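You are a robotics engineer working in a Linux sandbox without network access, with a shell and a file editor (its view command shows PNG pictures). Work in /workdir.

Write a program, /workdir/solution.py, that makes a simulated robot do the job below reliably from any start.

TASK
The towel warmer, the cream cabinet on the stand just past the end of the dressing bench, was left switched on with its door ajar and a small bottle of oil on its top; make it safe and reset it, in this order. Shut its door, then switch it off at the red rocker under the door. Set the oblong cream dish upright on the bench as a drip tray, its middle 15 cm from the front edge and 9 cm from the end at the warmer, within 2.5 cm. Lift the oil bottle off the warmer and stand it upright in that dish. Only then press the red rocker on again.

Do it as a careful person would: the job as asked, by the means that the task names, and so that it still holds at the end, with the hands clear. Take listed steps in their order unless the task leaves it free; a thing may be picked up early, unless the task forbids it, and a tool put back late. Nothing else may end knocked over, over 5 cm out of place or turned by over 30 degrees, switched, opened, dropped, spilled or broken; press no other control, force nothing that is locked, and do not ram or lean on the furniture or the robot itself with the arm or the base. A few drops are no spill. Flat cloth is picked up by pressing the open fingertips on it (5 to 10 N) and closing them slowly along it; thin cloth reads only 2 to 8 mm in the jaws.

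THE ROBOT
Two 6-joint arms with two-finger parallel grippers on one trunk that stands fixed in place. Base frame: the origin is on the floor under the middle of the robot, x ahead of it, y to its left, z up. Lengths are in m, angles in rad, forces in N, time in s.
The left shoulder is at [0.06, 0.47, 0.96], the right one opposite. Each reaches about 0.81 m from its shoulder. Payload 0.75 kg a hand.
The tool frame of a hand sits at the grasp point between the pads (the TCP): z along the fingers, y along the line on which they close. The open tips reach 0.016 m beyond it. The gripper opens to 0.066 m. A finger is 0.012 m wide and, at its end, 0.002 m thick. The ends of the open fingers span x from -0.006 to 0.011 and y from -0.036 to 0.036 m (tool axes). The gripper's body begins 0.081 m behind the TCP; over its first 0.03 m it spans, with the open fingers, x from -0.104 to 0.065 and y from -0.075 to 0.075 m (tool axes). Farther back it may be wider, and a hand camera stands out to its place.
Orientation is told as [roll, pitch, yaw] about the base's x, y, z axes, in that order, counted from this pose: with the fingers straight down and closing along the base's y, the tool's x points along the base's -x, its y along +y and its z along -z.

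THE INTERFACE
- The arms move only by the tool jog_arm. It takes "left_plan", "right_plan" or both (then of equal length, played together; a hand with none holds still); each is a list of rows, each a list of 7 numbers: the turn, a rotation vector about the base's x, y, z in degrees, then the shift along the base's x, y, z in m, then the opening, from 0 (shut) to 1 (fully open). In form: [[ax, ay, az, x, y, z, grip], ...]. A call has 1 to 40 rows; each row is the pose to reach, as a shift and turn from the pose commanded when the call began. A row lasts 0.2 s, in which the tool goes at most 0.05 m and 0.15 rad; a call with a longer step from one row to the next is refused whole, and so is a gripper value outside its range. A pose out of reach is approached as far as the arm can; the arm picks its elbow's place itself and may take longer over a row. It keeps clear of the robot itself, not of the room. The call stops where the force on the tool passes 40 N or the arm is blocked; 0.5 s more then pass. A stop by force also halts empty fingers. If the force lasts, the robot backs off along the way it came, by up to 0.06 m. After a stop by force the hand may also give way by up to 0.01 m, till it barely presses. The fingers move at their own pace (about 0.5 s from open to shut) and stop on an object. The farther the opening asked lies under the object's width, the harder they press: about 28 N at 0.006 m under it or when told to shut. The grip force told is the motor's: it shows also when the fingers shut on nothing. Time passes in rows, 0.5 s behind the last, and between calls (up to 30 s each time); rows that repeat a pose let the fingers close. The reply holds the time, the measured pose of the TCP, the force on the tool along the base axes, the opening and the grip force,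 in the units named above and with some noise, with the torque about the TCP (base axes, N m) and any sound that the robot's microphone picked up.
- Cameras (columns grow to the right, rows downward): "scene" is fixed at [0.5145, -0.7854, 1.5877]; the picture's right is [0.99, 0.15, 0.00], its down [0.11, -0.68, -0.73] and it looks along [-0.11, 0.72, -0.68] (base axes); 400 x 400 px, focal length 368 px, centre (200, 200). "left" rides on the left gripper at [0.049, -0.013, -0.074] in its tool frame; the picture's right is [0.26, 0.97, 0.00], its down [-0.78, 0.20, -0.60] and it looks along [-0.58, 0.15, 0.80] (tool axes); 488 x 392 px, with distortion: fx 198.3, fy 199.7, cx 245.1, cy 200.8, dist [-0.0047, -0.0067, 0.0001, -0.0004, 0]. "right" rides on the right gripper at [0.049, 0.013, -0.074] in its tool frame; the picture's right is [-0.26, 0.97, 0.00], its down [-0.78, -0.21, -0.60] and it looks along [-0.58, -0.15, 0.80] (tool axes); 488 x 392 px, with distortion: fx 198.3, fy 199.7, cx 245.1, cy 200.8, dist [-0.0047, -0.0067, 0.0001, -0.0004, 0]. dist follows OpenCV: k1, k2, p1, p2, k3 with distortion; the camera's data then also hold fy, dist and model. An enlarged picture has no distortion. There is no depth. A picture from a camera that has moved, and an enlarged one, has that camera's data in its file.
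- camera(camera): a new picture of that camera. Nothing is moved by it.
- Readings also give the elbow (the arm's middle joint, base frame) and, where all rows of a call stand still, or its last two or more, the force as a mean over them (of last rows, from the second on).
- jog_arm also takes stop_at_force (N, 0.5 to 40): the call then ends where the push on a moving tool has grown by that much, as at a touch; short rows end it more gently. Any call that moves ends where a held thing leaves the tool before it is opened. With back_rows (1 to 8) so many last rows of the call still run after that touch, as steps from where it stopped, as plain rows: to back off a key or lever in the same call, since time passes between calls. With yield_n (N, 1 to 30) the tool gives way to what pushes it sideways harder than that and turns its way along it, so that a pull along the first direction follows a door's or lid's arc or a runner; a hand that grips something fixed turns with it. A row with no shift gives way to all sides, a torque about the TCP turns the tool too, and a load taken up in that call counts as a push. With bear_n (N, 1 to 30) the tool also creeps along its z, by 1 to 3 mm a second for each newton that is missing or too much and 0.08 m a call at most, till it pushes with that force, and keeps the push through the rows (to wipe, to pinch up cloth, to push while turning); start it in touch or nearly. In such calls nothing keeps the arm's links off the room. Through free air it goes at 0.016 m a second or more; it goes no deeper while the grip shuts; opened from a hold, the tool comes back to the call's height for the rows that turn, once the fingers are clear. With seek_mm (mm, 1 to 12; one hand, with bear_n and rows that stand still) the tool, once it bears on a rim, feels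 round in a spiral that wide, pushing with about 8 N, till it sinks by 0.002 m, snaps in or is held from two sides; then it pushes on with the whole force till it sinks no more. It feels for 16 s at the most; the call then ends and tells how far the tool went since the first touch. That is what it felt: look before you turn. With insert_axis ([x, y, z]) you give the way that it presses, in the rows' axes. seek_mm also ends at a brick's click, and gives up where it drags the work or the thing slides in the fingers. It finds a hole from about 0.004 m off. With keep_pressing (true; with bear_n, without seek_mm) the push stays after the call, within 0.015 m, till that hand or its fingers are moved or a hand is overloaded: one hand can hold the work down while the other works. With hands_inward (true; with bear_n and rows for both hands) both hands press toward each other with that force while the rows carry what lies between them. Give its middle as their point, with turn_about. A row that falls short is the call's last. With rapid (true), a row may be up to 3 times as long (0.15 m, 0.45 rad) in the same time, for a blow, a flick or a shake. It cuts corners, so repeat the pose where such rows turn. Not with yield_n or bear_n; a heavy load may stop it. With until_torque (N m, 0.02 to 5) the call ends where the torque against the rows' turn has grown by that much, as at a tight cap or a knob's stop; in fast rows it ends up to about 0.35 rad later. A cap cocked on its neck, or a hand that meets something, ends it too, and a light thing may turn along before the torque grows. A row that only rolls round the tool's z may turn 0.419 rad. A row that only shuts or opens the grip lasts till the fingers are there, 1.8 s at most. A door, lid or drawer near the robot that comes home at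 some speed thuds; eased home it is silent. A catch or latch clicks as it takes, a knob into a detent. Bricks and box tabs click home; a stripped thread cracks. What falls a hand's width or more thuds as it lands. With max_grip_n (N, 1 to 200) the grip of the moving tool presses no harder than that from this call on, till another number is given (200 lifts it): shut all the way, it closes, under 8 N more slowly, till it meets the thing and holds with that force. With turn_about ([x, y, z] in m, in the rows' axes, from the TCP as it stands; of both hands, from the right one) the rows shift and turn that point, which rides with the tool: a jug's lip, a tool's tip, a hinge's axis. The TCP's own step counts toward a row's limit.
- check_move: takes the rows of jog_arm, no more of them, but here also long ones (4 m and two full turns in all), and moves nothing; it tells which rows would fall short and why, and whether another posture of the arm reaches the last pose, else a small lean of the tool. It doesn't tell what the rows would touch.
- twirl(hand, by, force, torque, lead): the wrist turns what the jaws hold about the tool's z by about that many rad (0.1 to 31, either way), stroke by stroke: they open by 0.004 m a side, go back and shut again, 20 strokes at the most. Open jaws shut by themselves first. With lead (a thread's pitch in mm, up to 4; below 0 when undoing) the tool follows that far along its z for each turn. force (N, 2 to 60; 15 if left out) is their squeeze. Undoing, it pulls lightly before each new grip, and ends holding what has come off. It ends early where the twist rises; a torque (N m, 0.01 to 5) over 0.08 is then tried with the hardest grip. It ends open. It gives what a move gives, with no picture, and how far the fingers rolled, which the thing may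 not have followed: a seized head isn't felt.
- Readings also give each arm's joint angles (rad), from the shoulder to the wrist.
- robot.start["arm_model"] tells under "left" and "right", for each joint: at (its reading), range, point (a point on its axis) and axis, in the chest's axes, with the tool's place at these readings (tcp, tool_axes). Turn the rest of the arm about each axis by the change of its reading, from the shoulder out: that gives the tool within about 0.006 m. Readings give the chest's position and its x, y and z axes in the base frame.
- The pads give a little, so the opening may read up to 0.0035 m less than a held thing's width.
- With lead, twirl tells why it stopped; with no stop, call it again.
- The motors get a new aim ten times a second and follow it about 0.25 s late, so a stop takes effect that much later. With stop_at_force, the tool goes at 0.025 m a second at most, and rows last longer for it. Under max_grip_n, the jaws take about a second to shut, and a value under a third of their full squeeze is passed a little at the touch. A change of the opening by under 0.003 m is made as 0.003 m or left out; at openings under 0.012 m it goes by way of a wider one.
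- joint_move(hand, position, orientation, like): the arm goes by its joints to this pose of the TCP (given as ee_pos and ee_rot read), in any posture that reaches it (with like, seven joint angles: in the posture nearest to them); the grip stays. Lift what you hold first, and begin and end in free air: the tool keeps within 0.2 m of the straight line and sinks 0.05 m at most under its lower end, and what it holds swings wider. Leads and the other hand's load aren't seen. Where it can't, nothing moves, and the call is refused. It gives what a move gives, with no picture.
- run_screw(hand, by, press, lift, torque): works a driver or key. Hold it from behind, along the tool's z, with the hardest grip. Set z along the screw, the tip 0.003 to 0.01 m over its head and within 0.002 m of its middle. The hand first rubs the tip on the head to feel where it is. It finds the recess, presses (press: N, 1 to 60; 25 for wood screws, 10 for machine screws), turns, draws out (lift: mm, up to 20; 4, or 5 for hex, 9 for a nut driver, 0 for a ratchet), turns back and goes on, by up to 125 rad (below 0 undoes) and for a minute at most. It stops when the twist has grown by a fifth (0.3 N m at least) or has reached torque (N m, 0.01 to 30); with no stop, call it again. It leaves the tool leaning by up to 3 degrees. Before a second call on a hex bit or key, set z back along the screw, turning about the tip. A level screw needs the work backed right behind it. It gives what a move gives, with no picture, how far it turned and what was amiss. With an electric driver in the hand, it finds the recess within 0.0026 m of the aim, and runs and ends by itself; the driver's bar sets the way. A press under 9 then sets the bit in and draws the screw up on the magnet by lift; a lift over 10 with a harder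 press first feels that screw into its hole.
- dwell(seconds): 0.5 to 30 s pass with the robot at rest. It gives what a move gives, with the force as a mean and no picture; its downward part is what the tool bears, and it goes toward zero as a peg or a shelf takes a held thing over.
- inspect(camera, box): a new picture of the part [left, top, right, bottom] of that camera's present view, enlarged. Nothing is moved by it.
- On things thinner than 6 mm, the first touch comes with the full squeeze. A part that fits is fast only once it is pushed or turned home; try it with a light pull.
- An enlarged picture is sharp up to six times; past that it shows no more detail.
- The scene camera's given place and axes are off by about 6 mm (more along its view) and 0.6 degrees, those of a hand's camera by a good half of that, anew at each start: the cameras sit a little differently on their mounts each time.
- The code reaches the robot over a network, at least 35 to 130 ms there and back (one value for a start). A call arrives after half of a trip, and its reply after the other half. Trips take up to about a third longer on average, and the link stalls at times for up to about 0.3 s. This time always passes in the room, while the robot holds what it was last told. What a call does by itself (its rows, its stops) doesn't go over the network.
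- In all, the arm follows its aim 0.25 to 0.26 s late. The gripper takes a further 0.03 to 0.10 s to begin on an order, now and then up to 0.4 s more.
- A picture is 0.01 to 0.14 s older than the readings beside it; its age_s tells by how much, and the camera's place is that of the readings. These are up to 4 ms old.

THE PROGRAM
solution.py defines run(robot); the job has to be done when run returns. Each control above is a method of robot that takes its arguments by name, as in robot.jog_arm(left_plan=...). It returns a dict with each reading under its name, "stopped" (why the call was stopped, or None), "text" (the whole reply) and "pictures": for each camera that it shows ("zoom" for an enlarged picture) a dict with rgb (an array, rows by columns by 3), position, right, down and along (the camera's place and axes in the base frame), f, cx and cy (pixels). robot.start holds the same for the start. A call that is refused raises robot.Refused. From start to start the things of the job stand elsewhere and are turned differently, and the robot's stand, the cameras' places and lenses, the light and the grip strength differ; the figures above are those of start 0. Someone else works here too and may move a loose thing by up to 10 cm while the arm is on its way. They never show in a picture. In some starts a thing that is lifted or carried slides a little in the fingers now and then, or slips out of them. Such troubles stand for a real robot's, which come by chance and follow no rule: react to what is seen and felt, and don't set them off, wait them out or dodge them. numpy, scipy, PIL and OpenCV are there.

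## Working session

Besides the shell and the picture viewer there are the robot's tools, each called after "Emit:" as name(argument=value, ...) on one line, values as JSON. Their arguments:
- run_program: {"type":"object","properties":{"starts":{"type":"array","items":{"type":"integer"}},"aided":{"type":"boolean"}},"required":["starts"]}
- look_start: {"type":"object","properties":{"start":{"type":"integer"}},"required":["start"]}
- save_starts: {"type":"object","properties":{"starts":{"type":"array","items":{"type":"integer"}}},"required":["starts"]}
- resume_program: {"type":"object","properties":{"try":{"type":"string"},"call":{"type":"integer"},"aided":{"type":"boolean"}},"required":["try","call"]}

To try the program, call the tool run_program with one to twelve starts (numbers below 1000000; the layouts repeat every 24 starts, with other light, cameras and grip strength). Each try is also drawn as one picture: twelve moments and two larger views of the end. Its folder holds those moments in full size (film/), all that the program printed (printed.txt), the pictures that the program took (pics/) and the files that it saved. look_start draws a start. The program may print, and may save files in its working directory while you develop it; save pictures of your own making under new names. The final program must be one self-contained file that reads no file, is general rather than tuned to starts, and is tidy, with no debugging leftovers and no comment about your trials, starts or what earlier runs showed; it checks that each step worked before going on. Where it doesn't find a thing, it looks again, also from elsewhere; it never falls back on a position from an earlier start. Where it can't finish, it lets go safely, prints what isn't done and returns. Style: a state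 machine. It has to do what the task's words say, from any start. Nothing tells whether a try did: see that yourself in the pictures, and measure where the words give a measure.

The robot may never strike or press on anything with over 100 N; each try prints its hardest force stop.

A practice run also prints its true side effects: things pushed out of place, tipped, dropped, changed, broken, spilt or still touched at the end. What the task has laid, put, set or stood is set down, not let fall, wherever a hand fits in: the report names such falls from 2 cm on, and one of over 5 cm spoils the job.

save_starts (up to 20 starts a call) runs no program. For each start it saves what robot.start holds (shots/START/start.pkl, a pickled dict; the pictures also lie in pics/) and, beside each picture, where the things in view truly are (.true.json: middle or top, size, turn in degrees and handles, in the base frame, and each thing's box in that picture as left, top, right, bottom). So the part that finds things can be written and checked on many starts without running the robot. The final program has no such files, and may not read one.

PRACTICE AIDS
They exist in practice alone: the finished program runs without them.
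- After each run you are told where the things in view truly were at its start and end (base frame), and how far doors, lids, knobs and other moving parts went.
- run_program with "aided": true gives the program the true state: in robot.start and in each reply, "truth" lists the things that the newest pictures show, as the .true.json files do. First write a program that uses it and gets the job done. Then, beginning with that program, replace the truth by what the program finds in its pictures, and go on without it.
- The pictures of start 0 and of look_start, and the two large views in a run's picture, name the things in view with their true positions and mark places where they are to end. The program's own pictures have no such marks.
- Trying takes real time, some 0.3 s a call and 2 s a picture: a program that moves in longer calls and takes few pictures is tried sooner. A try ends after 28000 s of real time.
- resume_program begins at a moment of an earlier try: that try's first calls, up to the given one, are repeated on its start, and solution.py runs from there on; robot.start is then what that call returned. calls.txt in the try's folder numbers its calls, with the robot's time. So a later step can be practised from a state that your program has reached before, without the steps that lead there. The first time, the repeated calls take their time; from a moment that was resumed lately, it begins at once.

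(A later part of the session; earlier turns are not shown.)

View /workdir/v/a.png

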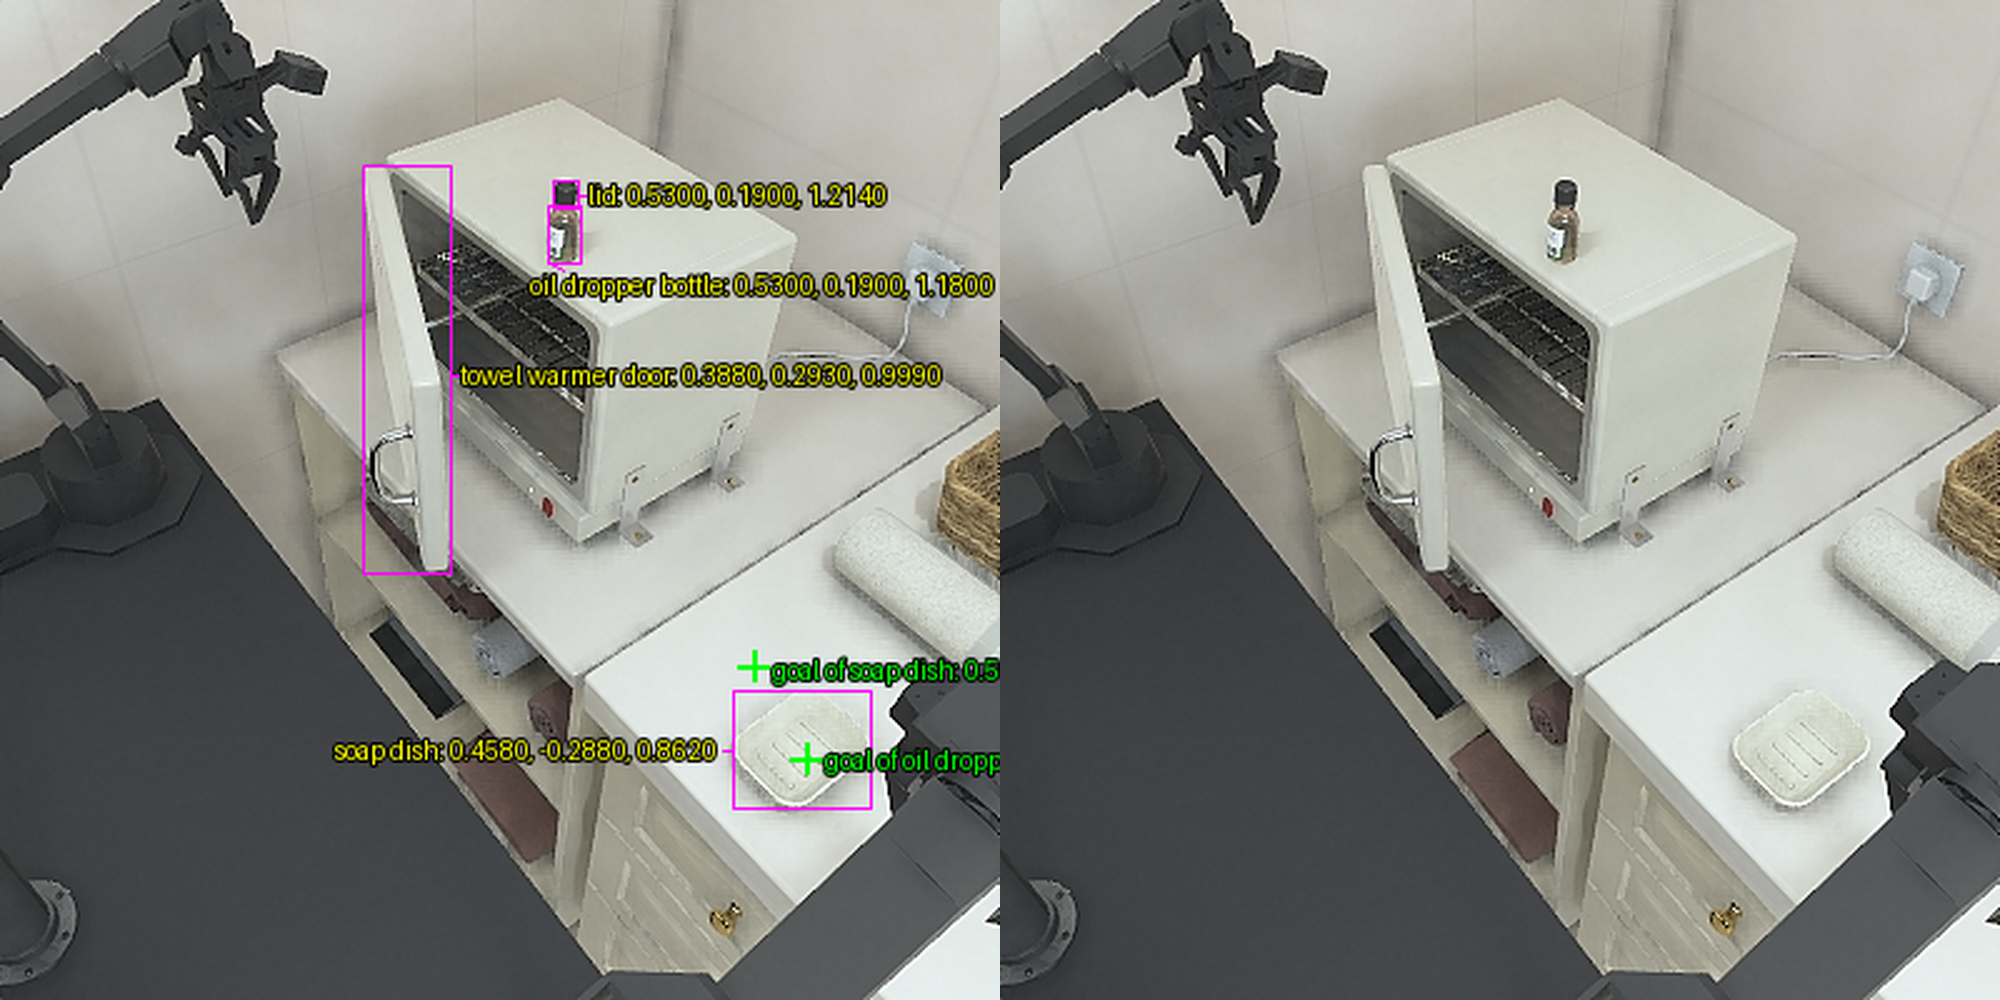

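```bash
cd /workdir; cat > solution.py <<'EOF'
import pickle
def run(robot):
    out=[]
    for box in ([186,170,252,236],[195,55,261,121],[285,265,355,335],[50,0,150,100],[130,30,330,230],[200,190,400,390]):
        r=robot.inspect(camera="scene",box=box)
        out.append(r)
        print({k:(v if k!='rgb' else v.shape) for k,v in r['pictures']['zoom'].items()}, r['time_s'])
    print(r['text']); print(r.keys()); print(r.get('truth'))
    r=robot.inspect(camera="left",box=[100,80,400,320])
    print({k:(v if k!='rgb' else v.shape) for k,v in r['pictures']['zoom'].items()}, r['time_s'])
    r=robot.jog_arm(left_plan=[[0,0,0,0,0,0.02,1],[0,0,0,0,0,0.04,0]])
    print(r['text']); print(r.keys(), r['pictures'].keys())
    print(robot.check_move(left_plan=[[0,-90,0,0.9,0,0.02,1]]))
    print([m for m in dir(robot) if not m.startswith('_')])
EOF
```

```text
(no output)
```

Emit:
run_program(starts=[13], aided=true)

```text
start 13: the program crashed; ended at 0 s after 1 calls; force stops 0; side effects: none; picture: runs/004_start13/film.png
truly, at the start (base frame, m): towel warmer door middle [0.388, 0.293, 0.999], turned to 25.0 degrees (shut 0.0, open 110.0); soap dish middle [0.458, -0.288, 0.862], turned 180.0 degrees; oil dropper bottle middle [0.53, 0.19, 1.18], turned 180.0 degrees; lid middle [0.53, 0.19, 1.214], turned -180.0 degrees
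truly, at the end (base frame, m): towel warmer door middle [0.388, 0.293, 0.999], turned to 25.0 degrees (shut 0.0, open 110.0); towel warmer switch middle [0.478, 0.13, 0.834], turned to 7.0 degrees (shut -7.0, open 7.0); soap dish middle [0.458, -0.288, 0.862], turned 180.0 degrees; oil dropper bottle middle [0.53, 0.19, 1.18], turned 180.0 degrees; lid middle [0.53, 0.19, 1.214], turned -180.0 degrees
truly, parts that move: towel warmer door turns from 0 (shut) to 110 (open) degrees: 25 at the start, 25 to 25 on the way, 25 at the end; towel warmer switch turns from -7 (shut) to 7 (open) degrees: 7 at the start, 7 to 7 on the way, 7 at the end
Traceback (most recent call last):
  File "solution.py", line 7, in run
    print({k:(v if k!='rgb' else v.shape) for k,v in r['pictures']['zoom'].items()}, r['time_s'])
                                                                                     ~^^^^^^^^^^
KeyError: 'time_s'
```

```bash
cd /workdir; sed -i "s/r\['time_s'\]/r.get('time_s')/" solution.py
```

```text
(no output)
```

Emit:
run_program(starts=[13], aided=true)

```text
start 13: the program ran to its end; ended at 2 s after 9 calls; force stops 0; side effects: none; picture: runs/005_start13/film.png
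truly, at the start (base frame, m): towel warmer door middle [0.388, 0.293, 0.999], turned to 25.0 degrees (shut 0.0, open 110.0); soap dish middle [0.458, -0.288, 0.862], turned 180.0 degrees; oil dropper bottle middle [0.53, 0.19, 1.18], turned 180.0 degrees; lid middle [0.53, 0.19, 1.214], turned -180.0 degrees
truly, at the end (base frame, m): towel warmer door middle [0.388, 0.293, 0.999], turned to 25.0 degrees (shut 0.0, open 110.0); soap dish middle [0.458, -0.288, 0.862], turned 180.0 degrees; oil dropper bottle middle [0.53, 0.19, 1.18], turned 180.0 degrees; lid middle [0.53, 0.19, 1.214], turned -180.0 degrees
truly, parts that move: towel warmer door turns from 0 (shut) to 110 (open) degrees: 25 at the start, 25 to 25 on the way, 25 at the end; towel warmer switch turns from -7 (shut) to 7 (open) degrees: 7 at the start, 7 to 7 on the way, 7 at the end
1.205, 1.223]}]
{'position': array([0.2522, 0.4568, 1.2322]), 'right': array([-0.2581,  0.9661,  0.0038]), 'down': array([0.7792, 0.2058, 0.5919]), 'along': array([ 0.5712,  0.1557, -0.806 ]), 'f': 319.0, 'cx': 235.5, 'cy': 197.2, 'age_s': 0.025, 'rgb': (392, 488, 3)} None
time_s: 1.8
left_ee_pos: [0.2984, 0.4699, 1.198]
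left_ee_rot: [-0.002, 0.004, 0.004]
left_wrist_force: [-9.6, -1.5, -13.5]
left_wrist_torque: [0.1, -0.41, 0.03]
left_width: 0.0
left_finger_force: 25.7
left_joint angles: [0.0, -0.293, 0.0, 1.405, 0.002, 2.035, 0.002]
left_elbow: [0.0299, 0.47, 1.2639]
right_ee_pos: [0.301, -0.4702, 1.1582]
right_ee_rot: [-0.002, 0.005, 0.002]
right_wrist_force: [1.2, 0.6, 1.5]
right_wrist_torque: [-0.08, 0.08, 0.0]
right_width: 0.066
right_finger_force: 0.1
right_joint angles: [0.0, -0.335, 0.0, 1.583, -0.002, 1.901, -0.003]
right_elbow: [0.0169, -0.4701, 1.263]
left joints allow a turn about the tool's z of: [2.967, -2.967]
chest position: [0.0002, -0.0002, 0.96]
chest axes: [[1.0, 0.0, 0.0], [0.0, 1.0, 0.0], [0.0, 0.0, 1.0]]
dict_keys(['stopped', 'text', 'time_s', 'left_ee_pos', 'left_ee_rot', 'left_wrist_force', 'left_wrist_torque', 'left_width', 'left_finger_force', 'left_joint angles', 'left_elbow', 'right_ee_pos', 'right_ee_rot', 'right_wrist_force', 'right_wrist_torque', 'right_width', 'right_finger_force', 'right_joint angles', 'right_elbow', "left joints allow a turn about the tool's z of", 'chest position', 'chest axes', 'truth', 'pictures']) dict_keys([])
{'stopped': None, 'text': 'left hand would fall short: row 1 (row 1: the arm is stretched; short by 0.604 m and 1.065 rad; no clear posture reaches the last pose from here)', 'left hand would fall short': 'row 1 (row 1: the arm is stretched; short by 0.604 m and 1.065 rad; no clear posture reaches the last pose from here)', 'truth': [{'name': 'towel warmer door', 'centre': [0.388, 0.293, 0.999], 'handles': [[0.265, 0.158, 1.0]], 'moves': 'turns', 'axis': [0.0, 0.0, -1.0], 'pivot': [0.463, 0.488, 0.97], 'now': 25.0, 'shut_open': [0.0, 110.0]}, {'name': 'soap dish', 'centre': [0.458, -0.288, 0.862], 'size': [0.125, 0.09, 0.024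], 'yaw': 180.0, 'tilt': 0, 'foot_top_z': [0.85, 0.874]}, {'name': 'oil dropper bottle', 'centre': [0.53, 0.19, 1.18], 'size': [0.032, 0.032, 0.08], 'yaw': 180.0, 'tilt': 0, 'foot_top_z': [1.14, 1.22]}, {'name': 'lid', 'centre': [0.53, 0.19, 1.214], 'size': [0.024, 0.024, 0.018], 'yaw': -180.0, 'tilt': 0, 'foot_top_z': [1.205, 1.223]}], 'pictures': {}}
['Refused', 'start']
```

```bash
cd /workdir; ls runs/005_start13 runs/005_start13/pics runs/005_start13/film; cat runs/005_start13/calls.txt; head -c 3000 runs/005_start13/printed.txt; cat > mont.py <<'EOF'
import sys
from PIL import Image, ImageDraw
def mont(files,out,cols=3,scale=1.0,label=True):
    ims=[Image.open(f).convert('RGB') for f in files]
    w=int(max(i.width for i in ims)*scale);h=int(max(i.height for i in ims)*scale)
    rows=(len(ims)+cols-1)//cols
    M=Image.new('RGB',(w*cols,h*rows))
    for k,(i,f) in enumerate(zip(ims,files)):
        if scale!=1: i=i.resize((int(i.width*scale),int(i.height*scale)),Image.LANCZOS)
        if label: ImageDraw.Draw(i).text((3,3),'/'.join(f.split('/')[-3::2]),fill=(255,0,255))
        M.paste(i,((k%cols)*w,(k//cols)*h))
    M.save(out)
if __name__=='__main__':
    mont(sys.argv[4:],sys.argv[1],int(sys.argv[2]),float(sys.argv[3]))
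EOF
python3 mont.py v/a.png 3 1.4 $(ls runs/005_start13/pics/*zoom*.png | head -6)
```

```text
runs/005_start13:
calls.txt
film
film.png
pics
printed.txt
solution.py

runs/005_start13/film:
00_0s.png
01_0s.png
02_0s.png
03_0s.png
04_0s.png
05_0s.png
06_2s.png
07_2s.png
08_2s.png
09_2s.png
10_2s.png
11_2s.png

runs/005_start13/pics:
000_left.json
000_left.png
000_right.json
000_right.png
000_scene.json
000_scene.png
001_zoom.json
001_zoom.png
002_zoom.json
002_zoom.png
003_zoom.json
003_zoom.png
004_zoom.json
004_zoom.png
005_zoom.json
005_zoom.png
006_zoom.json
006_zoom.png
007_zoom.json
007_zoom.png
1 0.0 s inspect
2 0.1 s inspect
3 0.1 s inspect
4 0.2 s inspect
5 0.2 s inspect
6 0.3 s inspect
7 0.3 s inspect
8 1.8 s jog_arm
9 1.8 s check_move
{'position': array([-0.0721, -0.513 ,  1.7289]), 'right': array([ 0.8078, -0.5894,  0.    ]), 'down': array([-0.4244, -0.5816, -0.694 ]), 'along': array([ 0.4091,  0.5606, -0.72  ]), 'f': 2439.3, 'cx': 84.8, 'cy': 181.8, 'age_s': 0.016, 'rgb': (400, 400, 3)} None
{'position': array([-0.0721, -0.513 ,  1.7289]), 'right': array([ 0.8078, -0.5894,  0.    ]), 'down': array([-0.4244, -0.5816, -0.694 ]), 'along': array([ 0.4091,  0.5606, -0.72  ]), 'f': 2439.3, 'cx': 30.3, 'cy': 878.8, 'age_s': 0.033, 'rgb': (400, 400, 3)} None
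{'position': array([-0.0721, -0.513 ,  1.7289]), 'right': array([ 0.8078, -0.5894,  0.    ]), 'down': array([-0.4244, -0.5816, -0.694 ]), 'along': array([ 0.4091,  0.5606, -0.72  ]), 'f': 2299.9, 'cx': -485.7, 'cy': -371.4, 'age_s': 0.04, 'rgb': (400, 400, 3)} None
{'position': array([-0.0721, -0.513 ,  1.7289]), 'right': array([ 0.8078, -0.5894,  0.    ]), 'down': array([-0.4244, -0.5816, -0.694 ]), 'along': array([ 0.4091,  0.5606, -0.72  ]), 'f': 1609.9, 'cx': 600.0, 'cy': 800.0, 'age_s': 0.023, 'rgb': (400, 400, 3)} None
{'position': array([-0.0721, -0.513 ,  1.7289]), 'right': array([ 0.8078, -0.5894,  0.    ]), 'down': array([-0.4244, -0.5816, -0.694 ]), 'along': array([ 0.4091,  0.5606, -0.72  ]), 'f': 805.0, 'cx': 140.0, 'cy': 340.0, 'age_s': 0.03, 'rgb': (400, 400, 3)} None
{'position': array([-0.0721, -0.513 ,  1.7289]), 'right': array([ 0.8078, -0.5894,  0.    ]), 'down': array([-0.4244, -0.5816, -0.694 ]), 'along': array([ 0.4091,  0.5606, -0.72  ]), 'f': 805.0, 'cx': 0.0, 'cy': 20.0, 'age_s': 0.014, 'rgb': (400, 400, 3)} None
2.00 times; it has an f, cx and cy of its own
dict_keys(['stopped', 'text', '2.00 times; it has an f, cx and cy of its own', 'truth', 'pictures'])
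[{'name': 'towel warmer door', 'centre': [0.388, 0.293, 0.999], 'handles': [[0.265, 0.158, 1.0]], 'moves': 'turns', 'axis': [0.0, 0.0, -1.0], 'pivot': [0.463, 0.488, 0.97], 'now': 25.0, 'shut_open': [0.0, 110.0]}, {'name': 'towel warmer switch', 'centre': [0.478, 0.13, 0.834], 'handles': [[0.477, 0.135, 0.834]], 'moves': 'turns', 'axis': [0.0, 0.0, -1.0], 'pivot': [0.479, 0.13, 0.834], 'now': 7.0, 'shut_open': [-7.0, 7.0]}, {'name': 'soap dish', 'centre': [0.458, -0.288, 0.862], 'size': [0.125, 0.09, 0.024], 'yaw': 180.0, 'tilt': 0, 'foot_top_z': [0.85, 0.874]}, {'name': 'oil dropper bottle', 'centre': [0.53, 0.19, 1.18], 'size': [0.032, 0.032, 0.08], 'yaw': 180.0, 'tilt': 0, 'foot_top_z': [1.14, 1.22]}, {'name': 'lid', 'centre': [0.53, 0.19, 1.214], 'size': [0.024, 0.024, 0.018], 'yaw': -180.0, 'tilt': 0, 'foot_top_z': [1.205, 1.223]}]
{'position': array([0.2522, 0.4568, 1.2322]), 'right': array([-0.2581,  0.9661,  0.0038]), 'down': array([0.7792, 0.2058, 0.5919]), 'along': array([ 0.5712,  0.1557, -0.806 ]), 'f': 319.0, 'cx': 235.5, 'cy': 197.2, 'age_s': 0.025, 'rgb': (392, 488, 3)} None
time_s: 1.8
left_ee_pos: [0.2984, 0.4699, 1.198]
left_ee_rot: [-0.002, 0.004, 0.004]
left_wrist_force: [-9.6, -1.5, -13.5]
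left_wrist_torque: [0.1, -0.41, 0.03]
le
```

View /workdir/v/a.png

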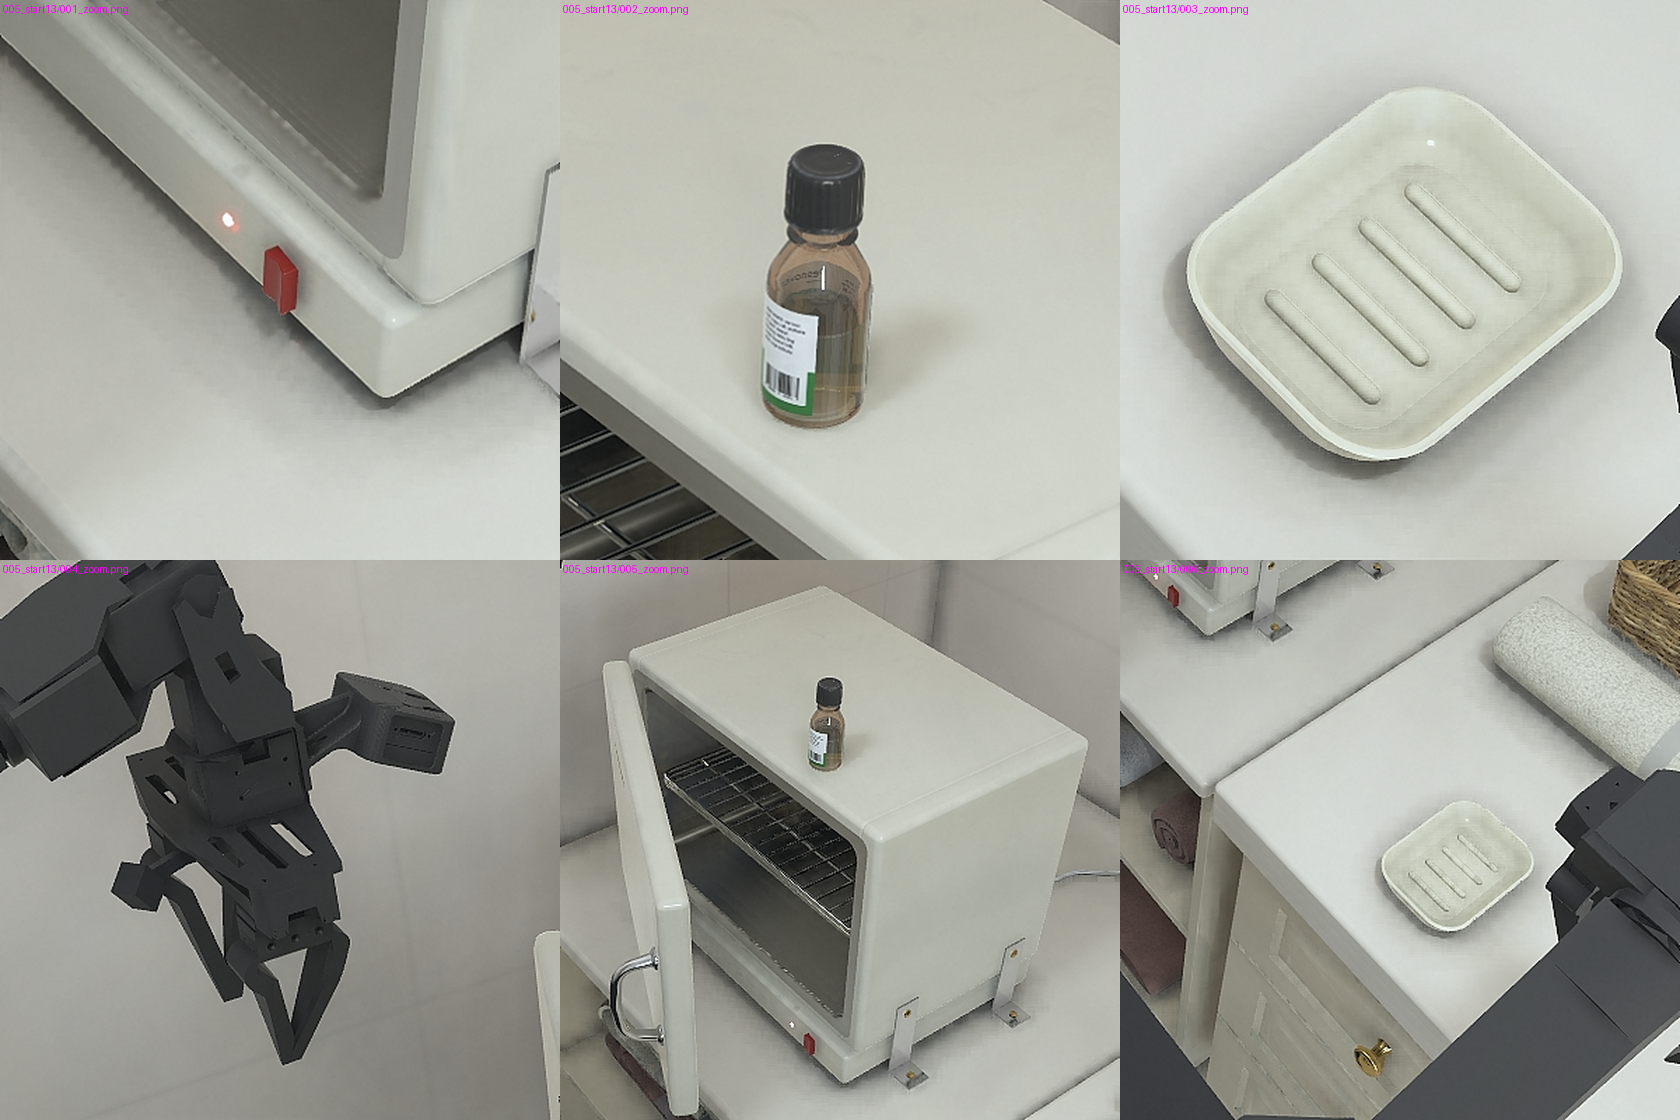

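```bash
cd /workdir; cat > util.py <<'EOF'
import json,pickle,numpy as np,cv2
from PIL import Image
np.set_printoptions(precision=4,suppress=True,linewidth=200)
def loadpic(png):
    c=json.load(open(png[:-4]+'.json'))
    c={k:(np.array(v) if isinstance(v,list) else v) for k,v in c.items()}
    c['rgb']=np.array(Image.open(png).convert('RGB'))
    return c
def proj(c,P):
    P=np.atleast_2d(P)-c['position']
    x,y,z=P@c['right'],P@c['down'],P@c['along']
    x=x/z;y=y/z
    if 'dist' in c:
        k1,k2,p1,p2,k3=c['dist'];r2=x*x+y*y;s=1+k1*r2+k2*r2*r2
        x,y=x*s,y*s
    return np.c_[c['cx']+c['f']*x,c['cy']+c.get('fy',c['f'])*y]
def ray(c,uv):
    uv=np.atleast_2d(uv).astype(float)
    x=(uv[:,0]-c['cx'])/c['f'];y=(uv[:,1]-c['cy'])/c.get('fy',c['f'])
    return x[:,None]*c['right']+y[:,None]*c['down']+c['along']
def onz(c,uv,z):
    d=ray(c,uv);t=(z-c['position'][2])/d[:,2]
    return c['position']+t[:,None]*d
def truth(i,cam='scene'):
    return {x['name']:x for x in json.load(open(f'shots/{i}/pics/000_{cam}.true.json'))['things']}
def start(i): return pickle.load(open(f'shots/{i}/start.pkl','rb'))
EOF
python3 -c "
from util import *
for i in range(40):
    s=start(i);o=[]
    for cam,n in (('scene','lid'),('scene','soap dish'),('right','soap dish')):
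        t=truth(i,cam)[n]
        if 'box' not in t: o.append(None);continue
        b=t['box'];c=s['pictures'][cam]
        m=np.array([b[0]+b[2],b[1]+b[3]])/2
        o.append((np.round(m-proj(c,t['centre'])[0],1),np.round((onz(c,m,t['centre'][2])[0]-t['centre'])[:2]*1000)))
    print(i,*o)
c=start(0)['pictures']['scene'];print(onz(c,[271,254],.85),onz(c,[271,254],.862))
c=start(13)['pictures']['scene'];print(onz(c,[754/2.5,666/2.5],.85))
"

```

```text
0 (array([-4. ,  1.7]), array([-11., -13.])) (array([-1.5, -5.1]), array([-3., 10.])) (array([-26.3,   0.4]), array([-16., -63.]))
1 (array([-4.5,  2.8]), array([ -5., -20.])) (array([-5.4,  1.7]), array([-7., -8.])) (array([ 23.6, -27.3]), array([-45.,  35.]))
2 (array([2.6, 6.7]), array([ 17., -37.])) (array([0. , 5.8]), array([  9., -14.])) (array([ 12.3, -14.6]), array([-30.,  17.]))
3 (array([-0.5,  2.9]), array([  2., -12.])) (array([-0. ,  1.9]), array([ 2., -4.])) (array([-1. , -4.6]), array([-8., -6.]))
4 (array([6.5, 0.1]), array([14.,  7.])) (array([ 8., -2.]), array([12., 13.])) (array([ -0.1, -22.6]), array([-48.,  -7.]))
5 (array([-1.6,  0.8]), array([-3., -3.])) (array([0.1, 1.6]), array([ 1., -3.])) None
6 (array([ 0.2, -2.4]), array([-4., 17.])) (array([ 4.1, -1.5]), array([6., 9.])) (array([4.9, 3.5]), array([13., 10.]))
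7 (array([4.9, 3. ]), array([18., -9.])) (array([3.8, 0.8]), array([9., 5.])) (array([-3.6, 15.3]), array([49., -2.]))
8 (array([-1.5, -0.8]), array([-3.,  4.])) (array([-4. , -2.4]), array([-8.,  4.])) (array([ 19. , -40.7]), array([-92.,  30.]))Traceback (most recent call last):
  File "<string>", line 6, in <module>
    t=truth(i,cam)[n]
      ~~~~~~~~~~~~^^^
KeyError: 'lid'
```

```bash
cd /workdir; cat > solution.py <<'EOF'
import numpy as np
def run(robot):
    a=-1.1
    r=robot.joint_move(hand="right",position=[0.06+0.24*np.cos(a),-0.47+0.24*np.sin(a),1.16],orientation=[0,0,a],like=[a,-0.335,0,1.585,0,1.9,0])
    print(r['time_s'],r['right_ee_pos'],r['right_ee_rot'],r['right_joint angles'])
    for box in ([0,0,200,200],[200,0,400,200],[0,200,200,400],[200,200,400,400]):
        r=robot.inspect(camera="scene",box=box)
EOF
```

```text
(no output)
```

Emit:
run_program(starts=[10,13,19,27,30,37,2,7,12,18,20,35], aided=true)

```text
start 10: the program ran to its end; ended at 2 s after 5 calls; force stops 0; side effects: none; picture: runs/006_start10/film.png
truly, at the start (base frame, m): towel warmer door middle [0.388, 0.293, 0.999], turned to 25.0 degrees (shut 0.0, open 110.0); soap dish middle [0.412, -0.208, 0.862], turned 180.0 degrees; oil dropper bottle middle [0.53, 0.19, 1.18], turned 180.0 degrees; lid middle [0.53, 0.19, 1.214], turned -180.0 degrees; rubber duck middle [0.633, -0.51, 0.888], turned -140.0 degrees
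truly, at the end (base frame, m): towel warmer door middle [0.388, 0.293, 0.999], turned to 25.0 degrees (shut 0.0, open 110.0); towel warmer switch middle [0.478, 0.13, 0.834], turned to 7.0 degrees (shut -7.0, open 7.0); soap dish middle [0.412, -0.208, 0.862], turned 180.0 degrees; oil dropper bottle middle [0.53, 0.19, 1.18], turned 180.0 degrees; lid middle [0.53, 0.19, 1.214], turned -180.0 degrees
truly, parts that move: towel warmer door turns from 0 (shut) to 110 (open) degrees: 25 at the start, 25 to 25 on the way, 25 at the end; towel warmer switch turns from -7 (shut) to 7 (open) degrees: 7 at the start, 7 to 7 on the way, 7 at the end
2.0 [0.1708, -0.6856, 1.1581] [-0.002, 0.007, -1.096] [-1.096, -0.33, 0.0, 1.58, -0.002, 1.899, 0.0]

start 13: the program ran to its end; ended at 2 s after 5 calls; force stops 0; side effects: none; picture: runs/006_start13/film.png
truly, at the start (base frame, m): towel warmer door middle [0.388, 0.293, 0.999], turned to 25.0 degrees (shut 0.0, open 110.0); soap dish middle [0.458, -0.288, 0.862], turned 180.0 degrees; oil dropper bottle middle [0.53, 0.19, 1.18], turned 180.0 degrees; lid middle [0.53, 0.19, 1.214], turned -180.0 degrees
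truly, at the end (base frame, m): towel warmer door middle [0.388, 0.293, 0.999], turned to 25.0 degrees (shut 0.0, open 110.0); towel warmer switch middle [0.478, 0.13, 0.834], turned to 7.0 degrees (shut -7.0, open 7.0); soap dish middle [0.458, -0.288, 0.862], turned 180.0 degrees; oil dropper bottle middle [0.53, 0.19, 1.18], turned 180.0 degrees; lid middle [0.53, 0.19, 1.214], turned -180.0 degrees
truly, parts that move: towel warmer door turns from 0 (shut) to 110 (open) degrees: 25 at the start, 25 to 25 on the way, 25 at the end; towel warmer switch turns from -7 (shut) to 7 (open) degrees: 7 at the start, 7 to 7 on the way, 7 at the end
2.0 [0.1723, -0.6869, 1.156] [0.0, 0.014, -1.089] [-1.093, -0.321, 0.0, 1.58, 0.0, 1.899, -0.005]

start 19: the program ran to its end; ended at 2 s after 5 calls; force stops 0; side effects: none; picture: runs/006_start19/film.png
truly, at the start (base frame, m): towel warmer door middle [0.438, 0.343, 0.999], turned to 25.0 degrees (shut 0.0, open 110.0); soap dish middle [0.501, -0.315, 0.862], turned 180.0 degrees; dressing bench top top [0.79, -0.81, 0.85], turned -180.0 degrees; oil dropper bottle middle [0.58, 0.24, 1.18], turned 180.0 degrees; lid middle [0.58, 0.24, 1.214], turned -180.0 degrees
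truly, at the end (base frame, m): towel warmer door middle [0.438, 0.343, 0.999], turned to 25.0 degrees (shut 0.0, open 110.0); soap dish middle [0.501, -0.315, 0.862], turned 180.0 degrees; dressing bench top top [0.79, -0.81, 0.85], turned -180.0 degrees; oil dropper bottle middle [0.58, 0.24, 1.18], turned 180.0 degrees; lid middle [0.58, 0.24, 1.214], turned -180.0 degrees
truly, parts that move: towel warmer door turns from 0 (shut) to 110 (open) degrees: 25 at the start, 25 to 25 on the way, 25 at the end; towel warmer switch turns from -7 (shut) to 7 (open) degrees: 7 at the start, 7 to 7 on the way, 7 at the end
2.0 [0.1709, -0.6857, 1.1574] [-0.003, 0.009, -1.093] [-1.093, -0.328, 0.0, 1.581, -0.003, 1.901, -0.002]

start 27: the program ran to its end; ended at 2 s after 5 calls; force stops 0; side effects: none; picture: runs/006_start27/film.png
truly, at the start (base frame, m): towel warmer door middle [0.388, 0.293, 0.999], turned to 25.0 degrees (shut 0.0, open 110.0); soap dish middle [0.417, -0.188, 0.862], turned 180.0 degrees; oil dropper bottle middle [0.53, 0.19, 1.18], turned 180.0 degrees; lid middle [0.53, 0.19, 1.214], turned -180.0 degrees
truly, at the end (base frame, m): towel warmer door middle [0.388, 0.293, 0.999], turned to 25.0 degrees (shut 0.0, open 110.0); towel warmer switch middle [0.478, 0.13, 0.834], turned to 7.0 degrees (shut -7.0, open 7.0); soap dish middle [0.417, -0.188, 0.862], turned 180.0 degrees; oil dropper bottle middle [0.53, 0.19, 1.18], turned 180.0 degrees; lid middle [0.53, 0.19, 1.214], turned -180.0 degrees
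truly, parts that move: towel warmer door turns from 0 (shut) to 110 (open) degrees: 25 at the start, 25 to 25 on the way, 25 at the end; towel warmer switch turns from -7 (shut) to 7 (open) degrees: 7 at the start, 7 to 7 on the way, 7 at the end
2.0 [0.1694, -0.6825, 1.1575] [0.0, 0.01, -1.096] [-1.096, -0.337, 0.0, 1.588, 0.0, 1.902, 0.0]

start 30: the program ran to its end; ended at 2 s after 5 calls; force stops 0; side effects: none; picture: runs/006_start30/film.png
truly, at the start (base frame, m): towel warmer door middle [0.538, 0.343, 0.999], turned to 25.0 degrees (shut 0.0, open 110.0); soap dish middle [0.558, -0.358, 0.862], turned 180.0 degrees; dressing bench top top [0.89, -0.81, 0.85], turned -180.0 degrees; oil dropper bottle middle [0.68, 0.24, 1.18], turned 180.0 degrees; lid middle [0.68, 0.24, 1.214], turned -180.0 degrees
truly, at the end (base frame, m): towel warmer door middle [0.538, 0.343, 0.999], turned to 25.0 degrees (shut 0.0, open 110.0); soap dish middle [0.558, -0.358, 0.862], turned 180.0 degrees; oil dropper bottle middle [0.68, 0.24, 1.18], turned 180.0 degrees; lid middle [0.68, 0.24, 1.214], turned -180.0 degrees
truly, parts that move: towel warmer door turns from 0 (shut) to 110 (open) degrees: 25 at the start, 25 to 25 on the way, 25 at the end; towel warmer switch turns from -7 (shut) to 7 (open) degrees: 7 at the start, 7 to 7 on the way, 7 at the end
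2.0 [0.1725, -0.6877, 1.1555] [-0.002, 0.018, -1.091] [-1.093, -0.318, 0.0, 1.578, -0.002, 1.899, -0.002]

start 37: the program ran to its end; ended at 2 s after 5 calls; force stops 0; side effects: none; picture: runs/006_start37/film.png
truly, at the start (base frame, m): towel warmer door middle [0.388, 0.293, 0.999], turned to 25.0 degrees (shut 0.0, open 110.0); soap dish middle [0.458, -0.288, 0.862], turned 180.0 degrees; oil dropper bottle middle [0.53, 0.19, 1.18], turned 180.0 degrees; lid middle [0.53, 0.19, 1.214], turned -180.0 degrees
truly, at the end (base frame, m): towel warmer door middle [0.388, 0.293, 0.999], turned to 25.0 degrees (shut 0.0, open 110.0); soap dish middle [0.458, -0.288, 0.862], turned 180.0 degrees; oil dropper bottle middle [0.53, 0.19, 1.18], turned 180.0 degrees; lid middle [0.53, 0.19, 1.214], turned -180.0 degrees
truly, parts that move: towel warmer door turns from 0 (shut) to 110 (open) degrees: 25 at the start, 25 to 25 on the way, 25 at the end; towel warmer switch turns from -7 (shut) to 7 (open) degrees: 7 at the start, 7 to 7 on the way, 7 at the end
2.0 [0.1716, -0.6867, 1.1545] [-0.002, 0.019, -1.093] [-1.094, -0.321, 0.0, 1.585, -0.002, 1.899, -0.002]

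start 2: the program ran to its end; ended at 2 s after 5 calls; force stops 0; side effects: none; picture: runs/006_start2/film.png
truly, at the start (base frame, m): towel warmer door middle [0.488, 0.293, 0.999], turned to 25.0 degrees (shut 0.0, open 110.0); soap dish middle [0.537, -0.203, 0.862], turned 180.0 degrees; dressing bench top top [0.84, -0.86, 0.85], turned -180.0 degrees; oil dropper bottle middle [0.63, 0.19, 1.18], turned 180.0 degrees; lid middle [0.63, 0.19, 1.214], turned -180.0 degrees
truly, at the end (base frame, m): towel warmer door middle [0.488, 0.293, 0.999], turned to 25.0 degrees (shut 0.0, open 110.0); towel warmer switch middle [0.578, 0.13, 0.834], turned to 7.0 degrees (shut -7.0, open 7.0); soap dish middle [0.537, -0.203, 0.862], turned 180.0 degrees; oil dropper bottle middle [0.63, 0.19, 1.18], turned 180.0 degrees; lid middle [0.63, 0.19, 1.214], turned -180.0 degrees
truly, parts that move: towel warmer door turns from 0 (shut) to 110 (open) degrees: 25 at the start, 25 to 25 on the way, 25 at the end; towel warmer switch turns from -7 (shut) to 7 (open) degrees: 7 at the start, 7 to 7 on the way, 7 at the end
2.0 [0.1708, -0.6857, 1.1573] [0.002, 0.01, -1.098] [-1.098, -0.328, 0.0, 1.581, 0.002, 1.901, 0.0]

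start 7: the program ran to its end; ended at 2 s after 5 calls; force stops 0; side effects: none; picture: runs/006_start7/film.png
truly, at the start (base frame, m): towel warmer door middle [0.438, 0.443, 0.999], turned to 25.0 degrees (shut 0.0, open 110.0); soap dish middle [0.622, -0.184, 0.862], turned 180.0 degrees; dressing bench top top [0.79, -0.71, 0.85], turned -180.0 degrees; oil dropper bottle middle [0.58, 0.34, 1.18], turned 180.0 degrees; lid middle [0.58, 0.34, 1.214], turned -180.0 degrees
truly, at the end (base frame, m): towel warmer door middle [0.438, 0.443, 0.999], turned to 25.0 degrees (shut 0.0, open 110.0); soap dish middle [0.622, -0.184, 0.862], turned 180.0 degrees; oil dropper bottle middle [0.58, 0.34, 1.18], turned 180.0 degrees; lid middle [0.58, 0.34, 1.214], turned -180.0 degrees
truly, parts that move: towel warmer door turns from 0 (shut) to 110 (open) degrees: 25 at the start, 25 to 25 on the way, 25 at the end
2.0 [0.169, -0.6823, 1.1578] [-0.003, 0.009, -1.102] [-1.094, -0.342, 0.0, 1.59, -0.003, 1.902, 0.005]

start 12: the program ran to its end; ended at 3 s after 5 calls; force stops 0; side effects: none; picture: runs/006_start12/film.png
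truly, at the start (base frame, m): towel warmer door middle [0.538, 0.343, 0.999], turned to 25.0 degrees (shut 0.0, open 110.0); soap dish middle [0.618, -0.234, 0.862], turned 180.0 degrees; dressing bench top top [0.89, -0.81, 0.85], turned -180.0 degrees; oil dropper bottle middle [0.68, 0.24, 1.18], turned 180.0 degrees; lid middle [0.68, 0.24, 1.214], turned -180.0 degrees
truly, at the end (base frame, m): towel warmer door middle [0.538, 0.343, 0.999], turned to 25.0 degrees (shut 0.0, open 110.0); towel warmer switch middle [0.628, 0.18, 0.834], turned to 7.0 degrees (shut -7.0, open 7.0); soap dish middle [0.618, -0.234, 0.862], turned 180.0 degrees; oil dropper bottle middle [0.68, 0.24, 1.18], turned 180.0 degrees; lid middle [0.68, 0.24, 1.214], turned -180.0 degrees
truly, parts that move: towel warmer door turns from 0 (shut) to 110 (open) degrees: 25 at the start, 25 to 25 on the way, 25 at the end; towel warmer switch turns from -7 (shut) to 7 (open) degrees: 7 at the start, 7 to 7 on the way, 7 at the end
2.0 [0.1684, -0.6822, 1.1578] [0.0, 0.007, -1.1] [-1.1, -0.342, 0.0, 1.592, 0.0, 1.901, 0.0]

start 18: the program ran to its end; ended at 2 s after 5 calls; force stops 0; side effects: none; picture: runs/006_start18/film.png
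truly, at the start (base frame, m): towel warmer door middle [0.438, 0.343, 0.999], turned to 25.0 degrees (shut 0.0, open 110.0); soap dish middle [0.564, -0.249, 0.862], turned 180.0 degrees; dressing bench top top [0.79, -0.81, 0.85], turned -180.0 degrees; oil dropper bottle middle [0.58, 0.24, 1.18], turned 180.0 degrees; lid middle [0.58, 0.24, 1.214], turned -180.0 degrees
truly, at the end (base frame, m): towel warmer door middle [0.438, 0.343, 0.999], turned to 25.0 degrees (shut 0.0, open 110.0); soap dish middle [0.564, -0.249, 0.862], turned 180.0 degrees; oil dropper bottle middle [0.58, 0.24, 1.18], turned 180.0 degrees; lid middle [0.58, 0.24, 1.214], turned -180.0 degrees
truly, parts that move: towel warmer door turns from 0 (shut) to 110 (open) degrees: 25 at the start, 25 to 25 on the way, 25 at the end; towel warmer switch turns from -7 (shut) to 7 (open) degrees: 7 at the start, 7 to 7 on the way, 7 at the end
2.0 [0.1707, -0.6845, 1.1589] [0.0, 0.005, -1.094] [-1.094, -0.333, 0.0, 1.58, 0.0, 1.901, 0.0]

start 20: the program ran to its end; ended at 2 s after 5 calls; force stops 0; side effects: none; picture: runs/006_start20/film.png
truly, at the start (base frame, m): towel warmer door middle [0.538, 0.293, 0.999], turned to 25.0 degrees (shut 0.0, open 110.0); soap dish middle [0.693, -0.356, 0.862], turned 180.0 degrees; dressing bench top top [0.89, -0.86, 0.85], turned -180.0 degrees; oil dropper bottle middle [0.68, 0.19, 1.18], turned 180.0 degrees
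truly, at the end (base frame, m): towel warmer door middle [0.538, 0.293, 0.999], turned to 25.0 degrees (shut 0.0, open 110.0); soap dish middle [0.693, -0.356, 0.862], turned 180.0 degrees; oil dropper bottle middle [0.68, 0.19, 1.18], turned 180.0 degrees
truly, parts that move: towel warmer door turns from 0 (shut) to 110 (open) degrees: 25 at the start, 25 to 25 on the way, 25 at the end
2.0 [0.1705, -0.6838, 1.1584] [0.0, 0.005, -1.093] [-1.093, -0.337, 0.0, 1.585, 0.0, 1.899, -0.002]

start 35: the program ran to its end; ended at 2 s after 5 calls; force stops 0; side effects: none; picture: runs/006_start35/film.png
truly, at the start (base frame, m): towel warmer door middle [0.438, 0.443, 0.999], turned to 25.0 degrees (shut 0.0, open 110.0); soap dish middle [0.619, -0.302, 0.862], turned 180.0 degrees; dressing bench top top [0.79, -0.71, 0.85], turned -180.0 degrees; oil dropper bottle middle [0.58, 0.34, 1.18], turned 180.0 degrees; lid middle [0.58, 0.34, 1.214], turned -180.0 degrees
truly, at the end (base frame, m): towel warmer door middle [0.438, 0.443, 0.999], turned to 25.0 degrees (shut 0.0, open 110.0); soap dish middle [0.619, -0.302, 0.862], turned 180.0 degrees; oil dropper bottle middle [0.58, 0.34, 1.18], turned 180.0 degrees; lid middle [0.58, 0.34, 1.214], turned -180.0 degrees
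truly, parts that move: towel warmer door turns from 0 (shut) to 110 (open) degrees: 25 at the start, 25 to 25 on the way, 25 at the end; towel warmer switch turns from -7 (shut) to 7 (open) degrees: 7 at the start, 7 to 7 on the way, 7 at the end
2.0 [0.1712, -0.6863, 1.1573] [-0.002, 0.01, -1.092] [-1.094, -0.326, 0.0, 1.578, -0.002, 1.901, -0.003]
```

```bash
cd /workdir; cat >> util.py <<'EOF'
import glob
def mosaic(d,first=1):
    fs=sorted(glob.glob(d+'/pics/*_zoom.png'))[first-1:first+3]
    ps=[loadpic(f) for f in fs]
    c=dict(ps[0]);c['rgb']=np.vstack([np.hstack([ps[0]['rgb'],ps[1]['rgb']]),np.hstack([ps[2]['rgb'],ps[3]['rgb']])])
    return c
def layout(i):
    t=truth(i%24);return np.array(t['towel warmer door']['pivot'][:2]),np.array(t['soap dish']['centre'])
EOF
python3 -c "
from util import *
a=mosaic('runs/006_start37');b=mosaic('runs/006_start20')
print(a['cx'],a['cy'],a['f'])
Image.fromarray(np.hstack([a['rgb'],b['rgb']])).save('v/a.png')
"
```

```text
400.0 400.0 1099.0
```

View /workdir/v/a.png

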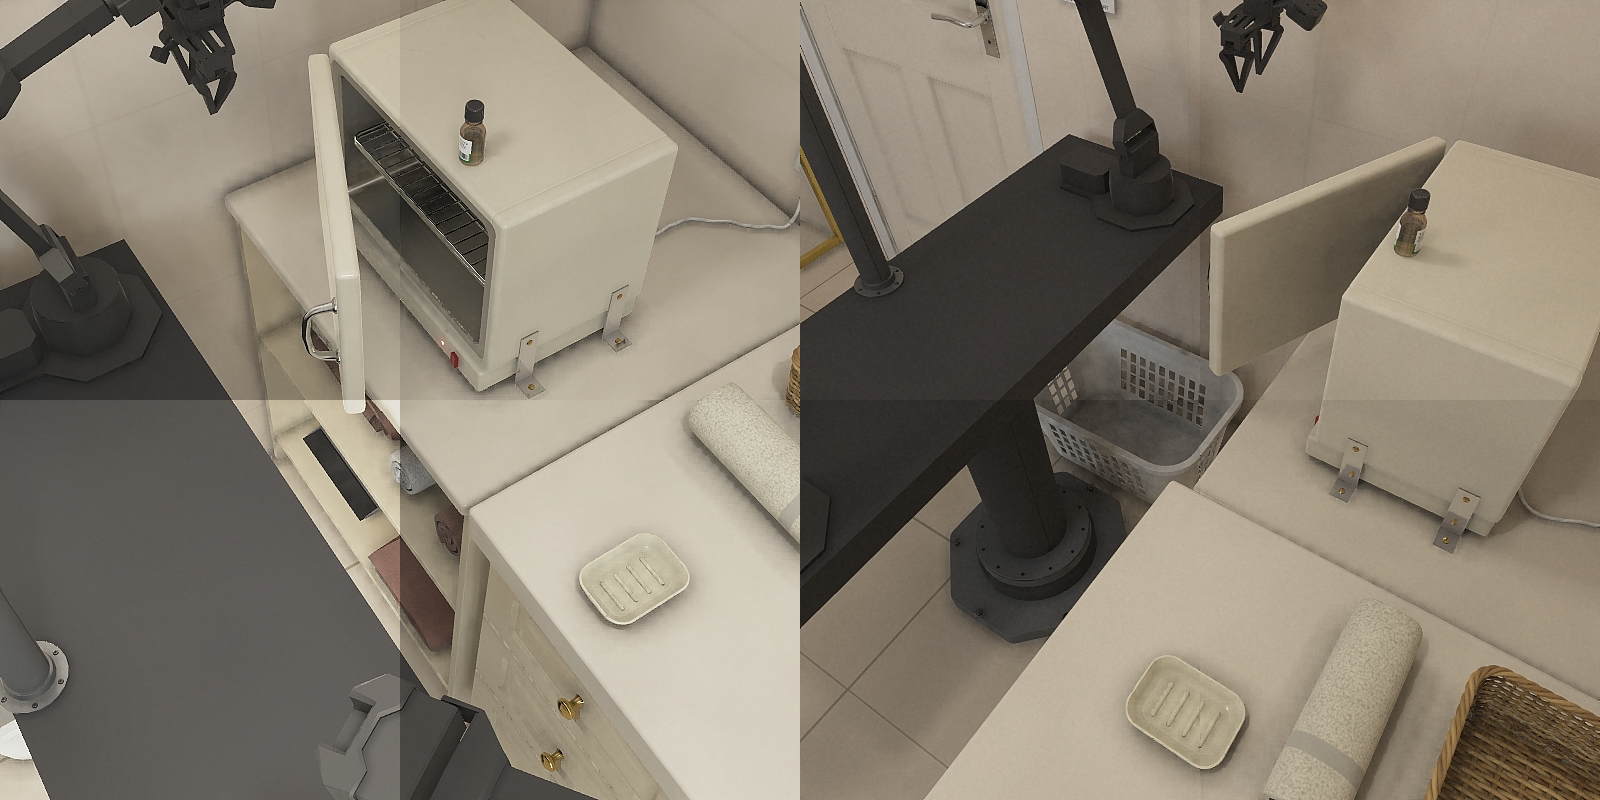

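```bash
cd /workdir; python3 -c "
from util import *
a=mosaic('runs/006_start37');b=mosaic('runs/006_start20')
pa=np.r_[layout(37)[0],0];pb=np.r_[layout(20)[0],0]
def tri(ua,ub,rel=True):
    A=np.zeros((3,3));B=np.zeros(3)
    for c,u,p in((a,ua,pa),(b,ub,pb)):
        d=ray(c,u)[0];d/=np.linalg.norm(d);M=np.eye(3)-np.outer(d,d);A+=M;B+=M@(c['position']-(p if rel else 0))
    return np.linalg.solve(A,B)
for n,ua,ub in [('tfr',(495,222),(545,297)),('tbr',(677,146),(780,386)),('tfl',(330,47),(657,141)),('pl',(478,390),(507,456)),('bench',(470,510),(372,481)),('doortop',(347,276),(418,231)),('doorbot',(354,412),(420,373)),('brk',(531,386),(542,491)),('cap',(474,106),(620,195))]:
    print(n,tri(ua,ub))
print('trunk',tri((123,240),(422,186),False))
print(onz(b,[(269,134),(422,186)],.835),onz(a,[(226,195),(466,513)],.80)-pa, onz(b,[(685,536)],.81)-pb)
"
```

```text
tfr [ 0.0277 -0.3901  1.1379]
tbr [ 0.3008 -0.3988  1.1433]
tfl [0.0246 0.0059 1.1493]
pl [ 0.0205 -0.3996  0.8239]
bench [-0.1128 -0.5722  0.8604]
doortop [-0.1665 -0.3702  1.1413]
doorbot [-0.1617 -0.3615  0.8648]
brk [ 0.0919 -0.4287  0.8195]
cap [ 0.0592 -0.2873  1.2304]
trunk [0.1675 0.6047 0.8536]
[[-0.2577  0.6054  0.835 ]
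 [ 0.1571  0.6114  0.835 ]] [[-0.089   0.1965  0.8   ]
 [-0.0942 -0.534   0.8   ]] [[ 0.2926 -0.3965  0.81  ]]
```

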